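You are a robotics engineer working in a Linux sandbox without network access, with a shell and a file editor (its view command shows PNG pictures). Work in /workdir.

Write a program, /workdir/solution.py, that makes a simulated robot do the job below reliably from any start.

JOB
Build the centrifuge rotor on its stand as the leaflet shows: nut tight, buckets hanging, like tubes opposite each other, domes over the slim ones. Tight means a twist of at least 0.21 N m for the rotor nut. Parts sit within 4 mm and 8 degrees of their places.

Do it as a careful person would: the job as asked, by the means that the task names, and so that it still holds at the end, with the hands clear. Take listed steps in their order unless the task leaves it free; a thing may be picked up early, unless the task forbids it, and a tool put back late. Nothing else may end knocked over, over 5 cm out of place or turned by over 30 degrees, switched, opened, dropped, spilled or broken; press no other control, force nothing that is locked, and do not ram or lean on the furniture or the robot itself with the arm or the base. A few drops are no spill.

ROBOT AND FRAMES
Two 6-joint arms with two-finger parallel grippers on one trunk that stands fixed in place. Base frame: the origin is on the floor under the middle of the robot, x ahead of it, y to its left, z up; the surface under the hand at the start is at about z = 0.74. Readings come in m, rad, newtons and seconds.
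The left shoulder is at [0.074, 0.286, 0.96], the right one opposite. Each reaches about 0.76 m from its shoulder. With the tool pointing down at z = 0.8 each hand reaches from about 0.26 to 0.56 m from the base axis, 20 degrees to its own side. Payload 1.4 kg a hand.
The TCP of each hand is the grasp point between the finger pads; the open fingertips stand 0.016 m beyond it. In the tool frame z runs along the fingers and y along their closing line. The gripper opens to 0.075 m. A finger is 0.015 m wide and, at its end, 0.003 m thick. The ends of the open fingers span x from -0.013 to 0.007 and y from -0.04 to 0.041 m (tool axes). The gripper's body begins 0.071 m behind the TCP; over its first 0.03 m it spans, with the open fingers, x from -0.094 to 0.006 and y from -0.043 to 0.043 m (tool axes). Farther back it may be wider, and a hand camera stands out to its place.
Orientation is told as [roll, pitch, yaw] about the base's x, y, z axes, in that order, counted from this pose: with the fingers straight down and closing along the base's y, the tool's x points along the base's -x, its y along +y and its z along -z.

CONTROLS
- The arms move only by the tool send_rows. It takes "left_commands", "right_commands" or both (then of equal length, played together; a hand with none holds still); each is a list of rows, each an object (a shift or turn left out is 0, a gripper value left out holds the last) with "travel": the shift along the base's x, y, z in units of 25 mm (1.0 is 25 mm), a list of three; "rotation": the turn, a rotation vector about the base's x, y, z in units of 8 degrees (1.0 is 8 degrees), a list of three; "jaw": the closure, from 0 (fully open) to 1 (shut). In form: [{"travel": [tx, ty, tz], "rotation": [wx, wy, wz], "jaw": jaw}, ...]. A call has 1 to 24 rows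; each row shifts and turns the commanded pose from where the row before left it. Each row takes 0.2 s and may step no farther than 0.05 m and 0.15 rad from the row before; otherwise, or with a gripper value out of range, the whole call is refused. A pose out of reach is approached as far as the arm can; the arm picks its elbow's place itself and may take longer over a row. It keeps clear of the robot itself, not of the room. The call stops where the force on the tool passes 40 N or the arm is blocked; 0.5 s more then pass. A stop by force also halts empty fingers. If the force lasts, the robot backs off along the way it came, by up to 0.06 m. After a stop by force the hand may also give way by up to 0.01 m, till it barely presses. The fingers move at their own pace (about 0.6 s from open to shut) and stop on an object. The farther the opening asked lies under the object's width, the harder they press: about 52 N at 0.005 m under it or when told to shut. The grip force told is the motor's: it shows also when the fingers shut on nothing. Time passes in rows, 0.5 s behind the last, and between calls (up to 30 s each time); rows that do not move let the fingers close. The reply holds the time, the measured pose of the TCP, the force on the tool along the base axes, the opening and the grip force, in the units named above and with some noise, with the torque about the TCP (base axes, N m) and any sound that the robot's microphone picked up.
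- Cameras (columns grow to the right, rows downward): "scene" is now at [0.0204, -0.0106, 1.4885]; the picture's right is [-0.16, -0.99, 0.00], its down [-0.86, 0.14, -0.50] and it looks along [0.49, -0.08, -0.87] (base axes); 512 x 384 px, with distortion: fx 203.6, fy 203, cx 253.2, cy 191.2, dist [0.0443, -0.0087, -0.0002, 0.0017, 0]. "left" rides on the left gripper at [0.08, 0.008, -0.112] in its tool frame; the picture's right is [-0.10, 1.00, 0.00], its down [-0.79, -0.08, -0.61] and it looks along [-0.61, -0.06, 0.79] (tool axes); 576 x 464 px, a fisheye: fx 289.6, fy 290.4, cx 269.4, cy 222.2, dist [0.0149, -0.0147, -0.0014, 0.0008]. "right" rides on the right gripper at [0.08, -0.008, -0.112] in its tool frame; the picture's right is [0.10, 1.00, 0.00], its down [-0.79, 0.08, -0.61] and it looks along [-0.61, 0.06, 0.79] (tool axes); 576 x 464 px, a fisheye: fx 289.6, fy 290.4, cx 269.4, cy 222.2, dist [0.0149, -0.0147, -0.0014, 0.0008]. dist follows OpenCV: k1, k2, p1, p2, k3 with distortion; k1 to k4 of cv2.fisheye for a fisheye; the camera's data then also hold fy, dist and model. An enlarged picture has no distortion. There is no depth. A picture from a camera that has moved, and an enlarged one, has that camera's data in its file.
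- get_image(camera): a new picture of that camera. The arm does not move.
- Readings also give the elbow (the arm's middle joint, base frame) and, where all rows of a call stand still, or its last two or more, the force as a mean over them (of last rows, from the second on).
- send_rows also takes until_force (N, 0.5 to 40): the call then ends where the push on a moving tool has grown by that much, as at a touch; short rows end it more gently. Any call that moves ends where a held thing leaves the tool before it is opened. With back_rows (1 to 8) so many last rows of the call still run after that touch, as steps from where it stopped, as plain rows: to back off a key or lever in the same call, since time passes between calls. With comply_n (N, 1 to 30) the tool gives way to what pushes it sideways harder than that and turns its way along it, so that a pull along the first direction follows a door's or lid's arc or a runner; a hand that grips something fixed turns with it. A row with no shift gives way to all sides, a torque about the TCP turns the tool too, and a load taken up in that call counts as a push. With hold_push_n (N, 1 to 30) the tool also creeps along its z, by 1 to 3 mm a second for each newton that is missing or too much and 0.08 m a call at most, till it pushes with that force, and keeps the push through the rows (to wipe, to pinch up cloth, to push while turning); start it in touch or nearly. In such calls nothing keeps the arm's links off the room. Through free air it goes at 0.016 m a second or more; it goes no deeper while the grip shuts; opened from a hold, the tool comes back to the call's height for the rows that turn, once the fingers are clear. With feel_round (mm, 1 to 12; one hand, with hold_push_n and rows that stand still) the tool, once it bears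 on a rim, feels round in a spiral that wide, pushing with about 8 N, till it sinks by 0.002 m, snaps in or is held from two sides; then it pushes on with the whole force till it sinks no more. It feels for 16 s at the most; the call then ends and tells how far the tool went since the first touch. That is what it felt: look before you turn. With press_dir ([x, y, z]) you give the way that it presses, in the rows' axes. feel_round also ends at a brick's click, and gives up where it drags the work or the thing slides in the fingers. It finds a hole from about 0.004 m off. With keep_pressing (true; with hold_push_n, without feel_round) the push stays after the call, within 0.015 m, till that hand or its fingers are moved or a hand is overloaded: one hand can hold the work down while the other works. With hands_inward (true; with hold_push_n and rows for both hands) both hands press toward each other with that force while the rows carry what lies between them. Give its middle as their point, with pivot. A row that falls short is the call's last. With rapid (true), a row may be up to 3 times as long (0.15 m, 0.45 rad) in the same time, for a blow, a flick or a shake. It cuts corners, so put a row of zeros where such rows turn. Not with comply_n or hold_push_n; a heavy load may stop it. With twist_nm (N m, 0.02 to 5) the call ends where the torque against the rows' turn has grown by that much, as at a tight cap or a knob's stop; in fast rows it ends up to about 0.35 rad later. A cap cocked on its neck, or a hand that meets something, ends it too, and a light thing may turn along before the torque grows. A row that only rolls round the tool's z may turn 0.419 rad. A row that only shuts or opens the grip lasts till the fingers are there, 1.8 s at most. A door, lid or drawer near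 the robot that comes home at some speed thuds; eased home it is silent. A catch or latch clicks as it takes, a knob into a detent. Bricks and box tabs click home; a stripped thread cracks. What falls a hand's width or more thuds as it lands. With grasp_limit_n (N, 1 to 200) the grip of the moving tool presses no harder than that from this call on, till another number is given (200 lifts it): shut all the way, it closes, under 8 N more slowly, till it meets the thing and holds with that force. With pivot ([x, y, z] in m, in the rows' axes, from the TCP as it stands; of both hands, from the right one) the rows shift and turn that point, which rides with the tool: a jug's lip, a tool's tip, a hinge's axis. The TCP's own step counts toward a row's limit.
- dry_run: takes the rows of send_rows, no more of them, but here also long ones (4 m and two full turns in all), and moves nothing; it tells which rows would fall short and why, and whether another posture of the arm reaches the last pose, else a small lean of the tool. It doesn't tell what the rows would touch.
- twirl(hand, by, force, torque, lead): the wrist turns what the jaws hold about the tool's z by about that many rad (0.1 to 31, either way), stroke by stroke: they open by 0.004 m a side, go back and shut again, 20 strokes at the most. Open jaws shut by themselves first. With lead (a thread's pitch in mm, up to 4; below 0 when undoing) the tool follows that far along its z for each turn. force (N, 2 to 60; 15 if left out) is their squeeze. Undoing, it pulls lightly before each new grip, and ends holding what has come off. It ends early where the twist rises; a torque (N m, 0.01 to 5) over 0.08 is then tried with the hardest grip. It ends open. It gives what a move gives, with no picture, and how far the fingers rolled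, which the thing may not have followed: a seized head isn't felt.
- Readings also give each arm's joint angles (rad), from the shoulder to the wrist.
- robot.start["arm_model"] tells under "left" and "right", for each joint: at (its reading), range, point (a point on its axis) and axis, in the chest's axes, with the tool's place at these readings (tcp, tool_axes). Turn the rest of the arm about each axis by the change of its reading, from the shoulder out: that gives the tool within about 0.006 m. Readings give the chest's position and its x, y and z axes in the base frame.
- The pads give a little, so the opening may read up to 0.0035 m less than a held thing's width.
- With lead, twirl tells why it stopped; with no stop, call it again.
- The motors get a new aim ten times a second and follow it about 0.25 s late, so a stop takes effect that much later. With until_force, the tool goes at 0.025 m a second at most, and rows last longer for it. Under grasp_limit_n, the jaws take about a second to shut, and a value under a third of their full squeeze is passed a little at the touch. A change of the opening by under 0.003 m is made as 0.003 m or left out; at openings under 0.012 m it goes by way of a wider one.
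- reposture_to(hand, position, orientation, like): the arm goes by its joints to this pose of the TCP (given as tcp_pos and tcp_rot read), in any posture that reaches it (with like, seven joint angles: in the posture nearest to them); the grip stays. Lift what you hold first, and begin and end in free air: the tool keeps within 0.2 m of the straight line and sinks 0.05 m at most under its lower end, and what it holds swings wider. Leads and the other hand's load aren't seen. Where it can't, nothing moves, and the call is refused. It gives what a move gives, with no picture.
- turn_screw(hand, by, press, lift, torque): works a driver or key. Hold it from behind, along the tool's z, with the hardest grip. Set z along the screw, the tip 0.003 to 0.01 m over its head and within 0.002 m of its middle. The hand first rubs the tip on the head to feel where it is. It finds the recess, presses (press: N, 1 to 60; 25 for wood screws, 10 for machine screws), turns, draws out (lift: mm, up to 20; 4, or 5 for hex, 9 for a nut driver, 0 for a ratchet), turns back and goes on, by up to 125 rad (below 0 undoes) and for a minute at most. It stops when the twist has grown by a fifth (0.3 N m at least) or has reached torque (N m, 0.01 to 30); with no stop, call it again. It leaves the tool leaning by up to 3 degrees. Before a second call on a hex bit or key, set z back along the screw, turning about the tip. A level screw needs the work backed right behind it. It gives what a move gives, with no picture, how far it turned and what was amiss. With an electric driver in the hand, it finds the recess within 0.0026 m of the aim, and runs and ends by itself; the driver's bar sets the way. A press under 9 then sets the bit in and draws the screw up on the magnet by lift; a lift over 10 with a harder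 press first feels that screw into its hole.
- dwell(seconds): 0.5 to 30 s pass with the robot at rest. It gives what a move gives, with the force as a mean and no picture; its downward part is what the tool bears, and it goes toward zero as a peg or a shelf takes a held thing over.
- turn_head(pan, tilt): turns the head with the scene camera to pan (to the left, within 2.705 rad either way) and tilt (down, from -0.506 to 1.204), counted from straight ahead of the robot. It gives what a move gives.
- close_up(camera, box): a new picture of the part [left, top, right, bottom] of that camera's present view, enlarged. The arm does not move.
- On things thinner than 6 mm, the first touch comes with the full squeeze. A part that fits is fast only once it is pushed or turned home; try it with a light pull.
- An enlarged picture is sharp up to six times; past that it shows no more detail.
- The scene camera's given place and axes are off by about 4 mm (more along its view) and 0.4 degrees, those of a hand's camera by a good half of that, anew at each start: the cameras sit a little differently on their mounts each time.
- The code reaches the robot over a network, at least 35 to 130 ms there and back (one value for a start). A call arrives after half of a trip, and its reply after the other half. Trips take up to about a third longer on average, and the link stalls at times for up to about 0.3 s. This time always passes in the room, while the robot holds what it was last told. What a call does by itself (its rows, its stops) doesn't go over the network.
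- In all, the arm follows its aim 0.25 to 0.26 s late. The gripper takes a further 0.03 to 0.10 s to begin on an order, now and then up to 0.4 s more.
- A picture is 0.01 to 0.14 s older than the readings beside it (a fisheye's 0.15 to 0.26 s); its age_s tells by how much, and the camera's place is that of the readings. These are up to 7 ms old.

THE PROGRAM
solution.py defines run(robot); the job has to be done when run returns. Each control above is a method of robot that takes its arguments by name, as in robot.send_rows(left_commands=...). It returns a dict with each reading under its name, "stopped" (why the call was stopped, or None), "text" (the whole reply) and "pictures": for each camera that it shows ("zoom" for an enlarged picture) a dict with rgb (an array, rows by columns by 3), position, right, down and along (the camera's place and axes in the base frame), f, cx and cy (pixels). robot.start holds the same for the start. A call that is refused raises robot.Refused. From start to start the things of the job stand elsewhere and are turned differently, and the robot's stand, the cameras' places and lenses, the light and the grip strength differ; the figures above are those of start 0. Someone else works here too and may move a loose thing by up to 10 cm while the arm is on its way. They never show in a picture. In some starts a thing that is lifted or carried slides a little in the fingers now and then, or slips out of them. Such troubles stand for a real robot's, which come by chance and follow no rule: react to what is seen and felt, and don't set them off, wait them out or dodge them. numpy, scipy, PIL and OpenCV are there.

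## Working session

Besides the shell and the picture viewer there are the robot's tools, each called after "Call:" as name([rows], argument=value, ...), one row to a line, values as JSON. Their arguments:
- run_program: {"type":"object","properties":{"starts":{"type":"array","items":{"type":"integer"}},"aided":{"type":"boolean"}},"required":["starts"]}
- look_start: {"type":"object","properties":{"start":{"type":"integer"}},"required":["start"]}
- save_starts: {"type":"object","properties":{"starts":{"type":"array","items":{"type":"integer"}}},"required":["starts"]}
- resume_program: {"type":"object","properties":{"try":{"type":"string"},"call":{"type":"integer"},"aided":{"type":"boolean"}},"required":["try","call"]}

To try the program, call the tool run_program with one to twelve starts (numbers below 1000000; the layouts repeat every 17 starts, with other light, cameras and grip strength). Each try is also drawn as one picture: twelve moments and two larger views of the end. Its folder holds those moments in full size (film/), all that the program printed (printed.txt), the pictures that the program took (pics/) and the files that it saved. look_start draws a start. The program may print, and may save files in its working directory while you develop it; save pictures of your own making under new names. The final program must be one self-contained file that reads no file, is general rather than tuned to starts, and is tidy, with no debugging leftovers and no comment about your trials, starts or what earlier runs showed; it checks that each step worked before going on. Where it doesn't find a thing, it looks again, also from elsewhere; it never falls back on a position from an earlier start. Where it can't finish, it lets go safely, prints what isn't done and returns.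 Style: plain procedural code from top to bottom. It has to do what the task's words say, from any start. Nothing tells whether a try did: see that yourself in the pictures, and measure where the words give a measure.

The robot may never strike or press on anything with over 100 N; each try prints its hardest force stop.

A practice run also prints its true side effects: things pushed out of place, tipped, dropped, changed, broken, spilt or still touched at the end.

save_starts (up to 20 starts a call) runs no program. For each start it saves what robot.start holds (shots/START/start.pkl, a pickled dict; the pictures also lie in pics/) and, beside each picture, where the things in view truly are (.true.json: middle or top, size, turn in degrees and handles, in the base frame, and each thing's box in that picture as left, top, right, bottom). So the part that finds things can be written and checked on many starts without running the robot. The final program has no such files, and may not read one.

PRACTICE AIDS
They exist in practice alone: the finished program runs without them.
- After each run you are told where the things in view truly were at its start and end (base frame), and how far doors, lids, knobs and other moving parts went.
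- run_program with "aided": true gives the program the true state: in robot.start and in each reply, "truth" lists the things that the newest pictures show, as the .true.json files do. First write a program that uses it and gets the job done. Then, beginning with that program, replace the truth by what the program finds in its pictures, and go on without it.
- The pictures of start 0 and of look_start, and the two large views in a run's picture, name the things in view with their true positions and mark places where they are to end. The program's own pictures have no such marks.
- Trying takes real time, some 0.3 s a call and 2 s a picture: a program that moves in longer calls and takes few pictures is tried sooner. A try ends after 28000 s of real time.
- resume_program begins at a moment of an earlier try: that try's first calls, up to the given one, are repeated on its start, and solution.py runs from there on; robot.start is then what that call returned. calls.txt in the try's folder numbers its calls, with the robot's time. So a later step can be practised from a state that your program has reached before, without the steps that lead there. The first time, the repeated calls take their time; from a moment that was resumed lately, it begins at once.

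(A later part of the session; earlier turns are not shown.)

```bash
cd /workdir && cat src/f_steps.py src/z_run.py
```

```text
# ---------------------------------------------------------------- finding the parts

# Where a hand goes to look over the table: x, y to its own side, z, tilt, heading to its own side.
LOOKOUTS = [(0.31, 0.28, 1.04, 0.25, 0), (0.33, 0.12, 1.02, 0.3, -0.5), (0.40, 0.27, 1.04, 0.6, 0),
            (0.28, 0.27, 0.99, 0.05, 0), (0.33, 0.44, 1.03, 0.3, -0.3), (0.40, 0.15, 1.03, 0.5, 0.4),
            (0.52, 0.32, 1.0, 0.5, -0.2), (0.52, 0.23, 1.0, 0.5, 0.2), (0.40, 0.50, 1.0, 0.5, -0.6)]


class Unfinished(Exception):
    """The job cannot be taken further."""


def taken(spot):
    """Whether a known part stands or lies on a spot of the table."""
    return any(np.linalg.norm(axis_of(thing, thing['pose']) - spot, axis=1).min() < thing['radius']
               for thing in world['things'] if thing['kind'] in TOPPLING and not thing['hand'])


def review(side):
    """Looks over the table: drops the loose things that are not where they were, and adds those that are new."""
    for seat in world['seats']:
        if world['mishap'] and lacking(seat['kind']) and not filled(seat):
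            check_seat(side, seat)
    picture = look(side)
    eye = viewpoint(picture)[1][:3, 3]
    near = [thing for thing in world['things'] if loose(thing) and np.linalg.norm(point_on(thing, 50) - eye) < 0.45]
    doubtful = [thing for thing, edges in in_view(picture, near) if missed(thing) and len(edges) > 0.4 * len(thing['edges'])]
    for thing in doubtful:
        look_at(side, thing, (6, 0.2, 0.1, 3))
        if missed(thing):
            forget(thing)
    picture = look(side) if doubtful else picture
    spots = [(kind, spot) for kind in TOPPLING if world['mishap'] and lacking(kind) for spot in fallen_spots(picture, kind)]
    for kind, spot in spots:
        if lacking(kind) and not taken(spot):
            identify(look(side, spot, 0.12), kind, ways_to_rest(kind, eye, spot), (10, 2, 5, 12))
    discover(look(side) if spots else picture)
    for thing in [thing for thing in world['things'] if seen(thing) and loose(thing) and not fallen(thing)]:
        world['homes'][thing['slot'].start] = thing['kind'], point_on(thing, 0)
        if thing['period'] and not thing['keyed'] and np.linalg.norm(point_on(thing, 70) - eye) < 0.55:
            enlarged = look(side, point_on(thing, 70), 0.08)
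            if seen(thing):
                find_turn(enlarged, thing)
                fit(enlarged, [thing])


def ready(kind):
    return [thing for thing in of_kind(kind) if thing['keyed'] or not thing['period'] or fallen(thing)]


def go_to_lookout(side, x, y, z, tilt, heading):
    take_turn(side)
    travel(side, frame([x, y * SIGN[side], z], tool_axes(tilt, heading * SIGN[side])))


def search(kinds, sides):
    """Looks from one place after another till all things of these kinds are known."""
    for lookout in LOOKOUTS:
        for side in sides:
            if all(len(ready(kind)) == COUNTS[kind] for kind in kinds):
                return
            go_to_lookout(side, *lookout)
            review(side)


def find_stand(sides):
    search(['stand'], sides)
    if not ready('stand'):
        raise Unfinished('the stand was not found')
    return ready('stand')[0]


# ---------------------------------------------------------------- taking a part

def close_in(side, thing, grip, heights):
    """Brings the open fingers down round a thing, looking at it from each height (mm). False if it is not there."""
    def goal(height):
        return raised(resting_pose(thing) @ grip, height * MM) @ np.linalg.inv(world['fingers'][side]['pose'])

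    for height in heights:
        if not settle(side, goal(height), 5 * MM, tries=1):
            return False
        look_at(side, thing, (4, 0.5, 0.5, 2))
        if missed(thing):
            return False
    return settle(side, goal(0), 1.2 * MM, tries=6)


def grasp(side, thing):
    """Shuts the fingers on a thing and tracks it in the hand from here on."""
    shut(side, GRIPS[thing['kind']][2])
    if not holds(side, thing['kind']):
        open_to(side, gap_for(thing['kind']))
        return False
    set_pose(thing, np.linalg.inv(tool_now(side)) @ thing['pose'], (1.5, 1.5, 1.5, 2 * thing['keyed']), side)
    thing['mounted'] = False
    return True


def back_off(side, height=0.04):
    follow(side, [raised(tool_now(side), height)], 0.02)


def take(plan):
    side, thing, grip, gap = plan['side'], plan['thing'], plan['grip'], gap_for(plan['thing']['kind'])
    tips = placed(resting_pose(thing) @ grip, 16 * MM * UP[None])[0]
    depth = (axis_of(thing, thing['pose'])[:, 2].max() + thing['radius'] * lying(thing) - tips[2]) / MM + 2
    least = min(clearance(resting_pose(thing) @ grip, gap, [thing]) - 5 * MM, 3 * MM)
    take_turn(side)
    arrived = travel(side, raised(resting_pose(thing) @ grip, (depth + 45) * MM), gap)
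    review(side)
    if not (arrived and known(thing) and known(plan['seat']['support']) and clearance(resting_pose(thing) @ grip, gap, [thing]) > least):
        return False
    if close_in(side, thing, grip, (depth + 12, 2)):
        plan['home'] = table_seat(thing['kind'], resting_pose(thing))
        if grasp(side, thing):
            world['carrying'] = plan
            return True
    world['failed grips'].append(resting_pose(thing) @ grip)
    back_off(side, (depth + 40) * MM)
    forget(thing)
    return False


# ---------------------------------------------------------------- setting a part in

def carry_pose(plan, height):
    """The tool's pose that has the held part as it is to sit, but this high (mm) over its seat."""
    seat, goal, back = plan['seat'], seat_pose(plan['seat']), np.linalg.inv(plan['thing']['pose'])
    yaw = plan['put'] - heading_of(back)
    if seat['period']:
        yaw -= wrapped(yaw - yaw_of(goal), seat['period'])
    return frame(goal[:3, 3] + height * MM * UP, seat['lean'] @ turned(yaw)) @ back


def off_seat(thing, seat, height=0):
    """How far a part is from its seat: sideways at this height over its foot and upward (mm), and its lean (degrees)."""
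    foot, goal, axis = point_on(thing, 0), seat_pose(seat)[:3, 3], seat['lean'][:, 2]
    lean = np.arccos(min((point_on(thing, 1000) - foot) @ axis, 1))
    return np.linalg.norm((point_on(thing, height) - goal - height * MM * axis)[:2]) / MM, (foot - goal)[2] / MM, lean / DEG


def look_at_joint(plan):
    """Looks at the held part and its support together. False if one of them is not where it should be."""
    side, thing, seat = plan['side'], plan['thing'], plan['seat']
    doubt(thing, (0.7, 0.7, 1, thing['keyed']))
    top, low = point_on(thing, 1000 * thing['height']), seat_pose(seat)[:3, 3] + (seat['entry'] - 30) * MM * UP
    picture = look(side, (top + low) / 2, max(np.linalg.norm(top - low) / 2 + 0.025, 0.075, 1.15 * thing['radius']))
    look_again(picture, thing, (5, 6, 6, 4 * thing['keyed']))
    look_again(picture, seat['support'], (4, 1, 1, 2))
    if thing['pins'] and seen(thing):
        find_turn(picture, thing, slack=0)
        fit(picture, [thing])
    return seen(thing) and not missed(seat['support'])


def line_up(plan):
    """Brings the held part to just over the mouth of its seat."""
    side, thing, seat = plan['side'], plan['thing'], plan['seat']

    def there(height, tolerance):
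        sideways, up, lean = off_seat(thing, seat)
        return sideways < tolerance and lean < 1.5 * tolerance and -3 < up - height < 5

    first = max(off_seat(thing, seat)[1] - seat['entry'] - 10, 16)
    for step, (height, tolerance) in enumerate(((first, 3), (8, 0.9), (5, 1), (5, 1.4), (5, 1.8), (5, 2.2))):
        goal = carry_pose(plan, seat['entry'] + height)
        for _ in range(4):
            if there(seat['entry'] + height, tolerance) or follow(side, [goal], 0.02):
                break
            if miss(side, goal) > 22 * MM:
                return False
        if slipped(side):
            return False
        if look_at_joint(plan) and step and there(seat['entry'] + height, tolerance + 0.3):
            return True
    return False


def wiggle(side, twist):
    """Circles and twists a little, so that a part that bears on a rim slides off it into the hole."""
    angles = np.arange(17) * np.pi / 4
    radii = 5 * MM * np.sin(angles / 4).clip(0) ** 0.7
    path = np.c_[radii * np.cos(angles), radii * np.sin(angles), np.zeros((17, 3)), twist * np.sin(angles / 2)]
    return command(side, list(np.diff(path, axis=0)) + [np.zeros(6)] * 3)


def lower(plan):
    """Lowers the held part into its seat; past the mouth the seat guides it. False if something holds it up."""
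    side, thing, seat = plan['side'], plan['thing'], plan['seat']
    behind, wiggled_at = 0, np.inf
    while (height := off_seat(thing, seat)[1]) > seat['release'] + 1.5:
        step = min(height - seat['release'], 8 if height > seat['entry'] - 10 or height < 14 else min(height - 12, 24))
        guided = height < seat['entry'] and off_seat(thing, seat)[0] < 2
        if follow(side, [raised(tool_now(side), -step * MM) if guided else carry_pose(plan, height - step)], 0.008):
            return False
        behind = max(behind + 0.75 * step - height + off_seat(thing, seat)[1], 0)
        if behind > 7:
            if off_seat(thing, seat)[1] < seat['release'] + seat['play']:
                return not follow(side, [raised(tool_now(side), 4 * MM)])
            if wiggled_at - height < 4 or wiggle(side, 7 * DEG * thing['keyed']):
                return False
            behind, wiggled_at = 2, height
    return True


def sits(side, thing, seat):
    """Looks whether a part is in its seat."""
    picture = look_at(side, thing, (5, 8, 8, 4))
    sideways, up, lean = off_seat(thing, seat, 700 * thing['height'])
    return seen(thing) and shows_colour(picture, thing) and sideways < 4 and abs(up) < 3.5 and lean < 6


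def let_go(side, thing, seat):
    """Opens the fingers, draws back and sees whether the part then sits in its seat."""
    yaw = yaw_of(seat['lean'].T @ (tool_now(side) @ thing['pose'])[:3, :3])
    open_to(side, gap_for(thing['kind']))
    set_pose(thing, frame(seat_pose(seat)[:3, 3], seat['lean'] @ turned(yaw)), (1.5, 2, 1.5, 2))
    for height in (0.04, 0.03):
        back_off(side, height)
        if sits(side, thing, seat):
            return True
    return False


def check_seat(side, seat):
    """Looks whether a part that was lost has dropped into this seat."""
    thing = add_thing(seat['kind'], seat_pose(seat), (1.5, 2, 1.5, 2))
    thing['keyed'] = seat['period'] > 0
    thing['mounted'] = sits(side, thing, seat) and thing['match'] > MATCH + 0.15
    if not thing['mounted']:
        forget(thing)


def put_back(plan):
    """Sets the held part down where it was taken from."""
    plan = dict(plan, seat=plan['home'], put=heading_of(plan['grip']))
    travel(plan['side'], carry_pose(plan, plan['seat']['entry'] + 25))
    line_up(plan)
    lower(plan)
    if not let_go(plan['side'], plan['thing'], plan['seat']):
        forget(plan['thing'])


def set_in(plan):
    """Carries the held part to its seat. False if it was lost on the way, did not go in or does not sit there."""
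    side, thing, seat = plan['side'], plan['thing'], plan['seat']
    for _ in range(4):
        arrived = travel(side, carry_pose(plan, seat['entry'] + 25))
        if arrived and not slipped(side) and line_up(plan) and lower(plan):
            look_at_joint(plan)
            if not slipped(side) and off_seat(thing, seat)[1] < seat['release'] + seat['play'] + 1:
                return let_go(side, thing, seat)
        if slipped(side):
            print(f"A {thing['kind']} has slipped out of the fingers.")
            open_to(side, gap_for(thing['kind']))
            forget(thing)
            world['mishap'] = True
            return False
        if missed(seat['support']) and loose(seat['support']):
            forget(seat['support'])
            review(side)
            seat['support'] = find_stand([side])
    put_back(plan)
    return False


def find_top(thing):
    """Looks at one end of a lying part to tell its top from its foot. Returns the part as found, if it is still there."""
    side, pose, middle = sides_near(thing)[0], resting_pose(thing), point_on(thing, 500 * thing['height'])
    slant = wrapped(np.arctan2(*pose[1::-1, 2]) - outward(side, middle), np.pi)
    near_end = middle - turned(outward(side, middle) + slant)[:, 0] * thing['height'] / 2
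    views = [frame(near_end + 0.08 * UP, tool_axes(tilt, outward(side, middle) + share * slant)) for tilt in (0.4, 0.7, 1) for share in (0.7, 0.3)]
    take_turn(side)
    travel(side, max(views, key=lambda view: min(posture(side, raised(view, 0.05))[2], 0.2)))
    picture = look(side, middle, 0.085)
    if thing['match'] is None:
        return thing
    forget(thing)
    reverse = resting_pose(thing) @ frame(thing['height'] * UP, np.diag([1, -1, -1]))
    return identify(picture, thing['kind'], [resting_pose(thing), reverse], (4, 0.5, 1.5, 4))


def draw_clear(side):
    """Shifts the part that the hand has just taken till nothing hangs over it."""
    load = held_by(side)
    shifts = np.multiply.outer(np.arange(0, 0.06, 0.008), turned(np.arange(12) * np.pi / 6)[:, :, 0]).reshape(-1, 3)
    poses = raised(frame(shifts) @ tool_now(side), 6 * MM)
    beside = gaps(axis_of(load, poses @ load['pose']), columns()[:-1])[0].min((1, 2)) - load['radius']
    room = np.minimum(np.minimum(beside, clearance(poses, opening(side))), 4 * MM)
    follow(side, [poses[np.argmax(room - 0.05 * np.linalg.norm(shifts, axis=1))]], 0.01)


def recover(thing):
    """Stands a fallen part up, or else turns it or moves a neighbour aside so that this can be done next."""
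    thing = find_top(thing) if lying(thing) else thing
    if not thing:
        return
    plan = plan_move(plan_recovery, thing)
    neighbours = [other for other in movable() if np.linalg.norm(point_on(other, 50) - point_on(thing, 50)) < 0.16]
    for other in neighbours if plan['score'] < 0.3 else []:
        if plan_recovery(plan['side'], thing, other)['score'] > plan['score'] + 0.15:
            return set_aside(other)
    if plan['score'] < -0.4:
        raise Unfinished(f"a {thing['kind']} has fallen where no hand can take it")
    if take(plan):
        draw_clear(plan['side'])
        set_in(plan)


def filled(seat):
    return any(np.linalg.norm(thing['pose'][:3, 3] - seat_pose(seat)[:3, 3]) < 0.03 for thing in of_kind(seat['kind'], True))


def fill(seats, sides):
    """Puts a part of the right kind into each of the seats. After a mishap, parts are also looked for lying down."""
    world['seats'] = seats
    for _ in range(len(seats) + 10):
        search({seat['kind'] for seat in seats if not filled(seat)}, sides)
        empty = [seat for seat in seats if not filled(seat)]
        if not empty:
            return
        if not known(empty[0]['support']):
            empty[0]['support'] = find_stand(sides)
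        moves = [(thing, seat) for seat in empty for thing in ready(seat['kind']) if loose(thing)]
        if not moves and world['mishap']:
            raise Unfinished(f"a {empty[0]['kind']} was not found")
        toppled = next((thing for thing, _ in moves if fallen(thing)), None)
        plans = [plan_move(plan_grip, thing, seat) for thing, seat in moves if not fallen(thing)]
        if toppled and (not plans or plan_move(plan_recovery, toppled)['score'] > 0.3):
            recover(toppled)
        elif plans and take(plan := max(plans, key=urgency)) and set_in(plan):
            plan['thing']['mounted'] = True
        else:
            world['mishap'] = True
    for seat in seats:
        if not filled(seat):
            raise Unfinished(f"a {seat['kind']} could not be put into its place")


# ---------------------------------------------------------------- making room

def movable():
    return [thing for thing in world['things'] if loose(thing) and not fallen(thing) and thing['kind'].endswith(('adapter', 'dome', 'bucket'))]


def set_aside(thing):
    spots = free_spots(thing)[0]
    spot = spots[np.argmax(np.linalg.norm(spots - point_on(thing, 0), axis=1) > 0.05)]
    plan = plan_move(plan_grip, thing, table_seat(thing['kind'], frame(spot)))
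    if take(plan):
        set_in(plan)


def make_room():
    """Moves the loose parts aside that stand where the rotor will reach."""
    for _ in range(4):
        find_stand(['left', 'right'])
        close = [thing for thing in movable() if room_beside_rotor(point_on(thing, 0)) < thing['radius'] + 6 * MM]
        if not close:
            return
        set_aside(close[0])


# ---------------------------------------------------------------- the nut

def plan_strokes(nut):
    """The arm and tilt that allow the longest strokes about the nut, and the headings of a clockwise stroke."""
    options = []
    for side in SIGN:
        room = grip_room(side, 'nut', point_on(nut, 0), 0.01, [nut] + of_kind('yoke') + of_kind('stand'))
        for tilt, row in zip(TILTS, room):
            for run in np.split(np.arange(len(row)), np.flatnonzero(np.diff(row > 0.4)) + 1):
                if row[run[0]] > 0.4:
                    headings = HEADINGS[run[max(len(run) - 27, 0) // 2:][:27]]
                    options.append((np.ptp(headings) - 2 * abs(tilt - 0.45), side, tilt, headings))
    if not options:
        raise Unfinished('no hand can turn the nut')
    _, side, tilt, headings = max(options, key=lambda option: option[0])
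    return side, tilt, np.linspace(headings[-1], headings[0], int(np.ptp(headings) / 0.13) + 2)


def grip_nut(side, nut, tilt, headings, force):
    """Swings the open fingers back round the nut to the start of a stroke and shuts them."""
    foot = point_on(of_kind('yoke')[0], 30)
    foot[2] = max(point_on(nut, 1)[2], foot[2] + 3 * MM)
    poses = grip_pose('nut', foot, tilt, headings) @ np.linalg.inv(world['fingers'][side]['pose'])
    follow(side, poses[np.argmin([miss(side, pose) for pose in poses])::-1])
    if not settle(side, poses[0], 1.8 * MM, tries=3):
        return False
    shut(side, force)
    return holds(side, 'nut')


def about_stud(side, angles):
    """The tool's present pose turned clockwise about the stud by each angle, and a little lower."""
    axis = point_on(of_kind('yoke')[0], 30)
    return frame(axis - np.outer(angles, UP) * 0.4 * MM, turned(-angles)) @ frame(-axis) @ tool_now(side)


def tighten(side, sweep):
    """Turns on in small steps till the torque has risen enough. Returns the torque."""
    torques = [0]
    for pose in about_stud(side, np.arange(3 * DEG, sweep, 3 * DEG)):
        if follow(side, [pose], rest=4):
            break
        torques.append(world['reply'][side + '_torque'][2])
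        if min(torques[-2:]) > TIGHT or torques[-1] > TIGHT + 0.12:
            break
    return torques[-1]


def screw_down(nut):
    """Runs the nut down stroke by stroke, and tightens it once it lies on the hub."""
    yoke, = of_kind('yoke')
    side, tilt, headings = plan_strokes(nut)
    middle = headings[len(headings) // 2]
    take_turn(side)
    travel(side, raised(grip_pose('nut', point_on(nut, 0), tilt, middle), 0.05), gap_for('nut'))
    if not close_in(side, nut, grip_pose('nut', np.zeros(3), tilt, middle), (25, 6)):
        raise Unfinished('the nut is not on its stud')
    stopped, torque = False, 0
    for _ in range(int(60 / np.ptp(headings))):
        last = stopped and (point_on(nut, 0) - point_on(yoke, 30))[2] < 1.5 * MM
        if grip_nut(side, nut, tilt, headings, 200 if last else 20):
            if last:
                torque = tighten(side, np.ptp(headings))
            else:
                stopped = follow(side, about_stud(side, headings[0] - headings[1:]), rest=0, twist_nm=0.25 if stopped else 0.14)
        open_to(side, 0.042)
        doubt(nut, (0.3, 0.5, 0.5, 0))
        doubt(yoke, (0.2, 0.1, 0.1, 0.3))
        look(side, point_on(nut, 5), 0.06)
        if torque > TIGHT:
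            back_off(side)
            print(f'The nut is tightened with {torque:.2f} N m.')
            return
    raise Unfinished('the nut does not get tight')


# ---------------------------------------------------------------- the job

def begin(robot):
    start = robot.start
    world.update(robot=robot, things=[], homes={}, seats=[], mishap=False, carrying=None, reading={}, bias={side: np.zeros(3) for side in SIGN},
                 errors=np.zeros(2 * ARM_SIZE), cov=block_diag(*map(arm_covariance, SIGN)))
    note(start)
    world['lens'] = {side: dict(start['pictures'][side], rgb=None, size=np.array(start['pictures'][side]['rgb'].shape[1::-1])) for side in SIGN}
    world['failed grips'] = []
    world['looked from'] = {side: world['reading'][side] for side in SIGN}
    world['mount'] = {side: np.linalg.inv(world['reading'][side]) @ camera_pose(start['pictures'][side]) for side in SIGN}
    world['fingers'] = {side: add_thing('fingers', np.eye(4), (2, 2, 0.2, 0.2), side) for side in SIGN}


def survey():
    search([kind for kind in COUNTS if kind not in ('stand', 'yoke', 'bucket')], ['right'])
    search(['stand', 'yoke', 'bucket'], ['left'])


def mount_yoke():
    make_room()
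    fill([make_seat('yoke', find_stand(['left', 'right']), 85, [0, 0, 0], entry=44)], ['left', 'right'])
    of_kind('stand')[0]['mounted'] = True


def fasten_nut():
    fill([make_seat('nut', of_kind('yoke')[0], 37, [0, 0, 0], entry=7, release=0, play=2.5)], ['right', 'left'])
    screw_down(of_kind('nut')[0])


def hang_buckets():
    make_room()
    fill([make_seat('bucket', of_kind('yoke')[0], 12, [75, 0, -67.3], entry=73, play=6, turn=k * np.pi / 2)
          for k in range(4)], ['left', 'right'])


def insert_adapters():
    """Like adapters go into opposite buckets; the pair that is harder to reach gets no domes later."""
    middle = of_kind('yoke')[0]['pose'][:2, 3]
    buckets = sorted(of_kind('bucket'), key=lambda bucket: np.arctan2(*(bucket['pose'][:2, 3] - middle)))
    farthest = np.argmax([distance_from('right', bucket['pose']) for bucket in buckets])
    kinds = ['blue adapter', 'yellow adapter']
    fill([make_seat(kinds[(k - farthest) % 2], bucket, 88, [0, 0, -82.7], entry=83, release=4)
          for k, bucket in enumerate(buckets)], ['right', 'left'])


def insert_tubes():
    fill([make_seat(kind, adapter, 95, [0, 0, -88.9], entry=89)
          for kind, holder in (('wide tube', 'blue adapter'), ('slim tube', 'yellow adapter')) for adapter in of_kind(holder)], ['right', 'left'])


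def put_on_domes():
    buckets = [min(of_kind('bucket'), key=lambda bucket: np.linalg.norm(bucket['pose'][:3, 3] - tube['pose'][:3, 3]))
               for tube in of_kind('slim tube')]
    fill([make_seat('dome', bucket, 88, [0, 0, -10], entry=10) for bucket in buckets], ['right', 'left'])


def check_rotor():
    """Looks once more at the uppermost parts, which rest on all the others."""
    go_to_lookout('right', *LOOKOUTS[1])
    for thing in of_kind('nut') + of_kind('wide tube') + of_kind('dome'):
        look_at('right', thing, (3, 1.5, 1.5, 0))
        if missed(thing):
            raise Unfinished(f"a {thing['kind']} is not seen in its place any more")


STEPS = [(survey, 'finding the parts'), (mount_yoke, 'the yoke'), (fasten_nut, 'the nut'), (hang_buckets, 'the buckets'),
         (insert_adapters, 'the adapters'), (insert_tubes, 'the tubes'), (put_on_domes, 'the domes'), (check_rotor, 'the last check')]


def clear_hands():
    """Puts back what a hand still holds, and moves both hands away from the work."""
    for side in SIGN:
        if held_by(side):
            put_back(world['carrying'])
        elif opening(side) < 0.07:
            open_to(side, opening(side) + 0.012)
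    for side in SIGN:
        park(side)


def run(robot):
    begin(robot)
    for number, (step, _) in enumerate(STEPS):
        try:
            step()
        except (Unfinished, robot.Refused) as trouble:
            print(f'Stopped: {trouble}. Not done:', ', '.join(name for _, name in STEPS[number:]) + '.')
            break
    else:
        print('The rotor is built.')
    clear_hands()
```

```bash
cd /workdir && awk 'length>125 {print FILENAME":"FNR": "length}' src/*.py | wc -l; awk 'length>130 {print FILENAME":"FNR": "length}' src/*.py | wc -l; awk 'length>120 {print FILENAME":"FNR": "length}' src/*.py | wc -l; cat /tmp/sub.py | head -20; cat tools/build.py
```

```text
27
17
46
import re
def sub(f,a,b,n=1):
    s=open('/workdir/src/'+f).read(); assert s.count(a)>=1,(f,a); assert n==0 or s.count(a)==n,(f,a,s.count(a)); open('/workdir/src/'+f,'w').write(s.replace(a,b))
# ---- base
import glob
open('/workdir/main.py','w').write(''.join(open(f).read() for f in sorted(glob.glob('/workdir/src/*.py'))).rstrip()+'\n')
```

```bash
cd /workdir && cat tools/hook.py; cat tools/stats.py; cat tools/dev.py
```

```text
"""dev wrapper: logs, overlays, checkpoints"""
from dev import *
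import os
cv2.setNumThreads(1)
D=dict(n=0,looks=0,truth=None,verbose=True)
class Spy:
    def __init__(s,robot): s.r=robot; s.start=robot.start; s.Refused=robot.Refused
    def __getattr__(s,name):
        f=getattr(s.r,name)
        def g(**k):
            r=f(**k); D['n']+=1
            if r.get('truth') is not None and r.get('pictures'): D['truth']=r['truth']
            if name=='send_rows':
                h='left' if 'left_commands' in k else 'right'; rows=k[h+'_commands']; M.note(r)
                pickle.dump((D['n'],h,k,{a:b for a,b in r.items() if a not in('pictures','truth')},(M.held_by(h) or {}).get('kind')),open('moves.pkl','ab'))
                tr=np.sum([q['travel'] for q in rows],0)*25; ro=np.sum([q['rotation'] for q in rows],0)*8
                log('  c%d t%.0f %s n%d d%s r%s -> %s F%s T%s w%.1f %s %s'%(D['n'],r['t'],h[0],len(rows),f1(tr),f1(ro),f1(M.tool_now(h)[:3,3]*1e3),f1(r[h+'_contact_force']),f2(r[h+'_torque']),r[h+'_grip_width']*1e3,r['stopped'] or '',' '.join(l for l in r['text'].split('\n') if not(l.startswith(('t:','left_','right_','chest','head')) or 'joints allow' in l))))
            return r
        return g
def f1(v): return '['+' '.join('%.1f'%x for x in v)+']'
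def f2(v): return '['+' '.join('%.2f'%x for x in v)+']'
def log(s):
    with open('log.txt','a') as f: f.write(s+'\n')
def truth_of(t):
    P=M.point_on(t,500*t['height']); c=[q for q in D['truth'] or [] if NAMES.get(q['name'])==t['kind']]
    if not c: return None
    return min(c,key=lambda q:np.linalg.norm(np.array(q['centre'])-P))
def state(t):
    q=truth_of(t); s='%s%d:%s'%(t['kind'][:2],t['slot'].start//6-9,'-' if t['match'] is None else int(t['match']*100))
    return s,q
def install(robot,resume=None):
    spy=Spy(robot)
    if resume:
        M.world.update(pickle.load(open(resume,'rb'))); M.world['robot']=spy; D['n']=M.world['calls']; M.note(robot.start if 'left_tcp_pos' in robot.start else M.world['reply']); [t.update(M.SHAPES[t['kind']]) for t in M.world['things']]
    else: M.begin(spy)
    if resume: upgrade(os.path.dirname(resume))
    look=M.look
    def spied(side,*a,**k):
        os.makedirs('lk',exist_ok=True); st=pickle.dumps({k:v for k,v in M.world.items() if k not in('robot','reply')}|{'reply':{k:v for k,v in M.world['reply'].items() if k!='pictures'}})
        t0=time.time(); T0=M.tool_now(side); pic=look(side,*a,**k); pickle.dump((st,side,{k:v for k,v in pic.items() if k not in('smooth','gx','gy','free','fields','side','reading')},D['truth']),open('lk/%d.pkl'%D['n'],'wb'))
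        T=M.viewpoint(pic)[0]
        vis=[t for t in M.world['things'] if t['match'] is not None and t['hand'] in(None,side)]
        log('L%d %s f%d corr%s %s'%(D['n'],side[0],pic['f'],f1(M.twist_between(T0,T)*np.r_[[1e3]*3,[57.3]*3]),' '.join(state(t)[0] for t in vis)))
        h=M.held_by(side)
        if h:
            q=truth_of(h); P=T@h['pose']
            log('     held %s at %s lean%s yaw%.1f inhand%s %s'%(h['kind'],f1(M.point_on(h,500*h['height'])*1e3),f1(P[:2,2]*57.3),np.degrees(M.yaw_of(P)),f1(np.r_[M.placed(h['pose'],np.array([[0,0,h['height']]]))[0]*1e3,np.degrees(np.arctan2(-h['pose'][0,2],-h['pose'][2,2])),h['pose'][1,2]*57.3]),q and (q['centre'],q['yaw'],q['tilt'])))
        os.makedirs('ov',exist_ok=True); cv2.imwrite('ov/%04d.jpg'%D['n'],overlay(pic),[1,88])
        return pic
    M.look=spied
    for name in ('take','set_in'):
        def wrap(f,name):
            def g(plan):
                checkpoint(); log('== %s c%d %s %s score%.2f tilt%d take%d put%d'%(name,D['n'],plan['side'],plan['thing']['kind'],plan['score'],np.degrees(np.arccos(-plan['grip'][2,2])),M.heading_of(plan['grip'])*57.3,plan['put']*57.3)+(' LYING' if M.fallen(plan['thing']) else '')+' seat %s axis %s'%(f1(M.seat_pose(plan['seat'])[:3,3]*1e3),f1(plan['seat']['lean'][:,2])))
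                M.world['plan']=plan; r=f(plan); log('== %s -> %s'%(name,r))
                if name=='set_in': log('   OFF %s %s match %s'%(plan['thing']['kind'],f1(M.off_seat(plan['thing'],plan['seat'],700*plan['thing']['height'])),plan['thing']['match'])); compare([plan['thing'],plan['seat']['support']])
                return r
            return g
        setattr(M,name,wrap(getattr(M,name),name))
def checkpoint():
    os.makedirs('ck',exist_ok=True); M.world['calls']=D['n']
    pickle.dump({k:v for k,v in M.world.items() if k!='robot'},open('ck/%d.pkl'%D['n'],'wb'))
def compare(things=None):
    for t in things or M.world['things'][2:]:
        q=truth_of(t); P=M.point_on(t,500*t['height'])
        log('   %-14s est %s lean%s yaw %.1f | %s'%(t['kind'],f1(P*1e3),f1(t['pose'][:2,2]*57.3),np.degrees(M.yaw_of(t['pose'])),q and (q['centre'],q['yaw'],q['tilt'],q['foot_top_z'])))
import re,sys,glob,os
for run in sorted(sum([glob.glob('/workdir/runs/%s_start*'%r) for r in sys.argv[1:]],[]),key=lambda r:(r[:-len(r.split('start')[-1])],int(r.split('start')[-1]))):
    if not os.path.exists(run+'/log.txt'): continue
    log=open(run+'/log.txt').read(); out=[]
    for m in re.finditer(r'== (take|set_in) c(\d+) (\w+) (.*?) score(\S+) tilt(\d+)(.*?)(?:== \1 -> (\w+)\n(?:   OFF .*?\[(.*?)\])?|Traceback)',log,re.S):
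        what,c,side,kind,score,tilt,body,res,off=m.groups()
        k=''.join(w[0] for w in kind.split())
        if what=='take':
            if res!='True': out.append('TAKE-%s@%s'%(k,c))
            continue
        w=len(re.findall(r' n19 d\[-?0.0 -?0.0 -?0.0\]',body)); L=len(re.findall(r'^L',body,re.M)); st=len(re.findall('stopped',body))
        out.append('%s%s:L%d%s%s%s'%(k,side[0].upper(),L,'w%d'%w if w else '','S%d'%st if st else '','' if res=='True' else '!%s@%s'%(res,c)))
    print(os.path.basename(run),' '.join(out))
import sys; sys.path.insert(0,'/workdir')
import numpy as np, cv2, pickle, time
import main as M
np.set_printoptions(precision=2,suppress=True,linewidth=200)
NAMES={'rotor stand':'stand','rotor yoke':'yoke','rotor nut':'nut','rotor bucket':'bucket','yellow tube adapter':'yellow adapter','blue tube adapter':'blue adapter','slim spin tube':'slim tube','wide spin tube':'wide tube','aerosol dome':'dome'}
class Fake:
    def __init__(s,start): s.start=start
def truth_things(lists):
    seen={}
    for L in lists:
        for t in L or []:
            if t['name'] in NAMES: seen[(t['name'],tuple(t['centre']))]=t
    return [(NAMES[t['name']],M.frame([t['centre'][0],t['centre'][1],t['foot_top_z'][0]],M.turned(np.radians(t['yaw'])))) for t in seen.values()]
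def overlay(pic,sc=1.0,things=None,mask=True):
    im=np.clip((pic['rgb'][:,:,::-1]/255.)**0.75*255,0,255).astype(np.uint8)
    im=cv2.resize(im,None,fx=sc,fy=sc,interpolation=cv2.INTER_CUBIC)
    if mask:
        cs,_=cv2.findContours(cv2.resize((pic['free']>0.5).astype(np.uint8),None,fx=sc,fy=sc,interpolation=cv2.INTER_NEAREST),cv2.RETR_LIST,cv2.CHAIN_APPROX_SIMPLE); cv2.drawContours(im,cs,-1,(120,60,60),1)
    for t,e in M.in_view(pic,things or M.world['things']):
        u,n,own,_=M.linearised(pic,t,e); k=max(1,.35e-3*np.median(np.linalg.norm(own[:,0,:3],axis=1))); o,f=M.edge_offsets(pic,u,n,1.5*k)
        for q,ok in zip(u,f&(abs(o)<1.5*k)):
            cv2.circle(im,tuple(np.round(((q+.5)*sc-.5)*16).astype(int)),14,(0,255,0) if ok else (255,0,255),-1,cv2.LINE_AA,4)
        if t['match'] is not None: cv2.putText(im,'%d'%(t['match']*100),tuple((u.mean(0)*sc).astype(int)),0,0.45,(0,255,255),1)
    return im
def grid(ims,cols):
    h=max(i.shape[0] for i in ims);w=max(i.shape[1] for i in ims);G=np.zeros((-(-len(ims)//cols)*h,cols*w,3),np.uint8)
    for k,i in enumerate(ims): G[k//cols*h:k//cols*h+i.shape[0],k%cols*w:k%cols*w+i.shape[1]]=i
    return G
def replay(run,n):
    st,side,pic,truth=pickle.load(open('/workdir/runs/%s/lk/%d.pkl'%(run,n),'rb')); M.world.update(pickle.loads(st)); M.world.setdefault('failed grips',[])
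    for t in M.world['things']: t.update(M.SHAPES[t['kind']])
    pic=M.prepare(side,pic); M.loosen_arm(side,pic['reading']); return pic,truth
def plot(x,y,cols=None,w=800,h=170,title='',line=True):
    im=np.full((h,w,3),255,np.uint8); x=np.asarray(x,float); y=np.asarray(y,float); lo,hi=np.percentile(y,[0.5,99.5]); pad=(hi-lo)*.08+1e-9; lo-=pad; hi+=pad
    X=(40+(x-x.min())/(np.ptp(x)+1e-9)*(w-50)).astype(int); Y=((hi-y)/(hi-lo)*h).astype(int)
    st=10**np.floor(np.log10((hi-lo)/2.5)); st*=(1,2,5)[min(2,int((hi-lo)/st/9))]
    for v in np.arange(np.ceil(lo/st)*st,hi,st):
        yy=int((hi-v)/(hi-lo)*h); cv2.line(im,(38,yy),(w,yy),(225,225,225)); cv2.putText(im,'%.3g'%round(v,6),(0,yy+4),0,.35,(0,0,0))
    if line: cv2.polylines(im,[np.c_[X,Y].astype(np.int32)],False,(200,200,200))
    for k in range(len(X)): cv2.circle(im,(int(X[k]),int(Y[k])),2,(0,0,0) if cols is None else tuple(map(int,cols[k])),-1)
    cv2.putText(im,'%s x:%.3g..%.3g'%(title,x.min(),x.max()),(45,11),0,.4,(0,100,0)); im[-1]=0; return im

def upgrade(ckdir):
    import glob
    M.world.setdefault('mishap',True); M.world.setdefault('failed grips',[]); M.world.setdefault('seats',[])
    if 'homes' in M.world: return
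    f=sorted(glob.glob(ckdir+'/*.pkl'),key=lambda f:int(f.split('/')[-1][:-4]))[1]; w=pickle.load(open(f,'rb'))
    M.world['homes']={t['slot'].start:(t['kind'],t['pose'][:3,3]) for t in w['things'] if not t['hand']}; M.world['mishap']=True
```

```bash
cd /workdir && cp main.py /tmp/main_before.py && awk 'length>120 {print FILENAME":"FNR":"$0}' src/*.py
```

```text
src/b_shapes.py:43:    keys are the edges that tell the part's turn, which repeats with the period. below are the edges seen from under the foot.
src/b_shapes.py:70:                line([69.3, y, 7.8], [80.3, y, 7.8], 5), line([69.3, y, 7.8], [69.3, y, 14]), line([80.3, y, 7.8], [80.3, y, 14]),
src/b_shapes.py:84:    return shape(24.9, 87.8, [ring(24.9, 87.8, 5), ring(23, 87.8, 1.8), ring(23.7, 3.3, 3)], [(24.9, 6, 87.8), (22, 0, 6)],
src/b_shapes.py:92:    return shape(21.2, 94.7, [ring(21.25, 94.7), ring(bore, 94.7), ring(20.2, 0.5)], [(21.2, 3, 94.7)], marks=[(colour, marks)],
src/b_shapes.py:100:                 clear=np.r_[patch([0], [-cap - 6, cap + 6], [113]), patch([body], [0], [85, 95]), patch([-cap - 8], [0], [120])])
src/b_shapes.py:109:    return shape(28.6, 60.2, [ring(28.6, 1.2), ring(28.6, 8.3), ring(25.5, 55.8, 8), ring(21.9, 60.2)], [(28.6, 1, 8.3), (25.5, 8.3, 56)],
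src/b_shapes.py:133:TOPPLING = ['blue adapter', 'yellow adapter', 'dome', 'bucket', 'wide tube', 'slim tube']  # parts that may come to lie on their side
src/c_vision.py:107:    return np.stack([picture['f'] * x * scale + picture['cx'], picture.get('fy', picture['f']) * y * scale + picture['cy']], -1)
src/c_vision.py:124:               for z, far, thickness in np.vstack([FINGER[0] + [1, 0, 0], FINGER[1:], [-70, -80, 16]])] for sign in (1, -1)]
src/c_vision.py:179:        edges = np.vstack([thing['below' if local[2] < 0 else 'edges']] + [outline(local, *wall) for wall in thing['walls'] / MM] + keys)
src/c_vision.py:191:        shown = ((pixels > 3) & (pixels < np.array(picture['free'].shape[::-1]) - 3)).all(1) & (opening(picture['side']) > 0.0745)
src/c_vision.py:229:    _, sizes, modes = np.linalg.svd(np.einsum('np,npk->nk', normals, slopes) @ root / np.sqrt(len(some)), full_matrices=False)
src/c_vision.py:240:        tries = np.vstack([best, tries + rng.normal(size=tries.shape) * np.minimum(jitter / sizes[:modes.shape[1]], 0.6)])
src/c_vision.py:291:        change = best_shift(picture, np.vstack([p[0] for p in parts]), np.vstack([p[1] for p in parts]), np.vstack(slopes), cov)
src/c_vision.py:312:            weight = found / (1 + (2.5 * offsets / window / scale) ** 2) / (0.4 ** 2 + (0.15 * per_mm) ** 2) / (1 + len(edges) / 30)
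src/c_vision.py:349:    scores = np.array([score(picture, *view, slack) / np.sqrt(len(view[1])) if len(view[1]) > 8 else 0 for view in views])
src/c_vision.py:405:    places = np.stack(np.meshgrid(np.arange(0.2, 0.78, 0.005), np.arange(-0.64, 0.55, 0.005), [foot]), -1).reshape(-1, 3)
src/c_vision.py:439:    """How well the picture's edges show both sides and both ends of a part that lies or stands round each of the middles."""
src/c_vision.py:447:        points = middles[:, None] + part['height'] * along * axis + part['radius'] * (np.cos(angle) * across + np.sin(angle) * toward)
src/c_vision.py:459:    grid = np.stack(np.meshgrid(np.arange(0.24, 0.82, 0.005), np.arange(-0.64, 0.55, 0.005), [TABLE + part['radius']]), -1)[:, :, 0]
src/c_vision.py:482:    marks = spot + np.outer(np.r_[solids[:, 3] + height, TABLE + part['height'] - height] - spot[2], (eye - spot) / (eye - spot)[2])
src/c_vision.py:520:        picture = world['robot'].close_up(camera=side, box=np.r_[middle - half, middle + half].tolist())['pictures']['zoom']
src/c_vision.py:560:    pixels = project(picture, viewpoint(picture)[1], placed(thing['pose'], points[points[:, 2] > thing['height'] - 3 * MM]))
src/d_motion.py:131:    return max(direct, frame(direct[:, :3, 3], axes), key=lambda poses: min(posture(side, poses)[2].min().round(2), 0.1))
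src/e_plan.py:5:         'yellow adapter': (42.8, 81, 30), 'blue adapter': (42.8, 81, 30), 'slim tube': (21.6, 103, 20), 'wide tube': (34.6, 103, 20)}
src/e_plan.py:71:    return grip_room(side, kind, foot, lift, skip) - 0.08 * (HEADINGS - outward(side, foot)) ** 2 - 0.25 * abs(TILTS[:, None] - 0.4)
src/e_plan.py:89:    return grip_scores(side, thing['kind'], thing['pose'][:3, 3], lift_for(thing), [thing]) - 0.35 * view_blocked(side, thing)
src/e_plan.py:95:    put = grip_scores(side, thing['kind'], goal[:3, 3] + (seat['release'] + 1) * MM * UP, (seat['entry'] + 15) * MM, [thing])
src/e_plan.py:130:    """Grips from above on a lying part, in the axes of its resting pose: at its top or further down, the hand either way round."""
src/e_plan.py:160:    ease = 0.01 * (goals[:, :3, :3] * now[:3, :3]).sum((1, 2)) - 0.1 * np.linalg.norm(goals[:, :3, 3] - now[:3, 3], axis=1)
src/f_steps.py:27:    doubtful = [thing for thing, edges in in_view(picture, near) if missed(thing) and len(edges) > 0.4 * len(thing['edges'])]
src/f_steps.py:33:    spots = [(kind, spot) for kind in TOPPLING if world['mishap'] and lacking(kind) for spot in fallen_spots(picture, kind)]
src/f_steps.py:112:    if not (arrived and known(thing) and known(plan['seat']['support']) and clearance(resting_pose(thing) @ grip, gap, [thing]) > least):
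src/f_steps.py:137:    """How far a part is from its seat: sideways at this height over its foot and upward (mm), and its lean (degrees)."""
src/f_steps.py:140:    return np.linalg.norm((point_on(thing, height) - goal - height * MM * axis)[:2]) / MM, (foot - goal)[2] / MM, lean / DEG
src/f_steps.py:269:    """Looks at one end of a lying part to tell its top from its foot. Returns the part as found, if it is still there."""
src/f_steps.py:273:    views = [frame(near_end + 0.08 * UP, tool_axes(tilt, outward(side, middle) + share * slant)) for tilt in (0.4, 0.7, 1) for share in (0.7, 0.3)]
src/f_steps.py:312:    return any(np.linalg.norm(thing['pose'][:3, 3] - seat_pose(seat)[:3, 3]) < 0.03 for thing in of_kind(seat['kind'], True))
src/f_steps.py:344:    return [thing for thing in world['things'] if loose(thing) and not fallen(thing) and thing['kind'].endswith(('adapter', 'dome', 'bucket'))]
src/f_steps.py:429:                stopped = follow(side, about_stud(side, headings[0] - headings[1:]), rest=0, twist_nm=0.25 if stopped else 0.14)
src/z_run.py:5:    world.update(robot=robot, things=[], homes={}, seats=[], mishap=False, carrying=None, reading={}, bias={side: np.zeros(3) for side in SIGN},
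src/z_run.py:8:    world['lens'] = {side: dict(start['pictures'][side], rgb=None, size=np.array(start['pictures'][side]['rgb'].shape[1::-1])) for side in SIGN}
src/z_run.py:11:    world['mount'] = {side: np.linalg.inv(world['reading'][side]) @ camera_pose(start['pictures'][side]) for side in SIGN}
src/z_run.py:49:          for kind, holder in (('wide tube', 'blue adapter'), ('slim tube', 'yellow adapter')) for adapter in of_kind(holder)], ['right', 'left'])
src/z_run.py:67:STEPS = [(survey, 'finding the parts'), (mount_yoke, 'the yoke'), (fasten_nut, 'the nut'), (hang_buckets, 'the buckets'),
src/z_run.py:68:         (insert_adapters, 'the adapters'), (insert_tubes, 'the tubes'), (put_on_domes, 'the domes'), (check_rotor, 'the last check')]
```

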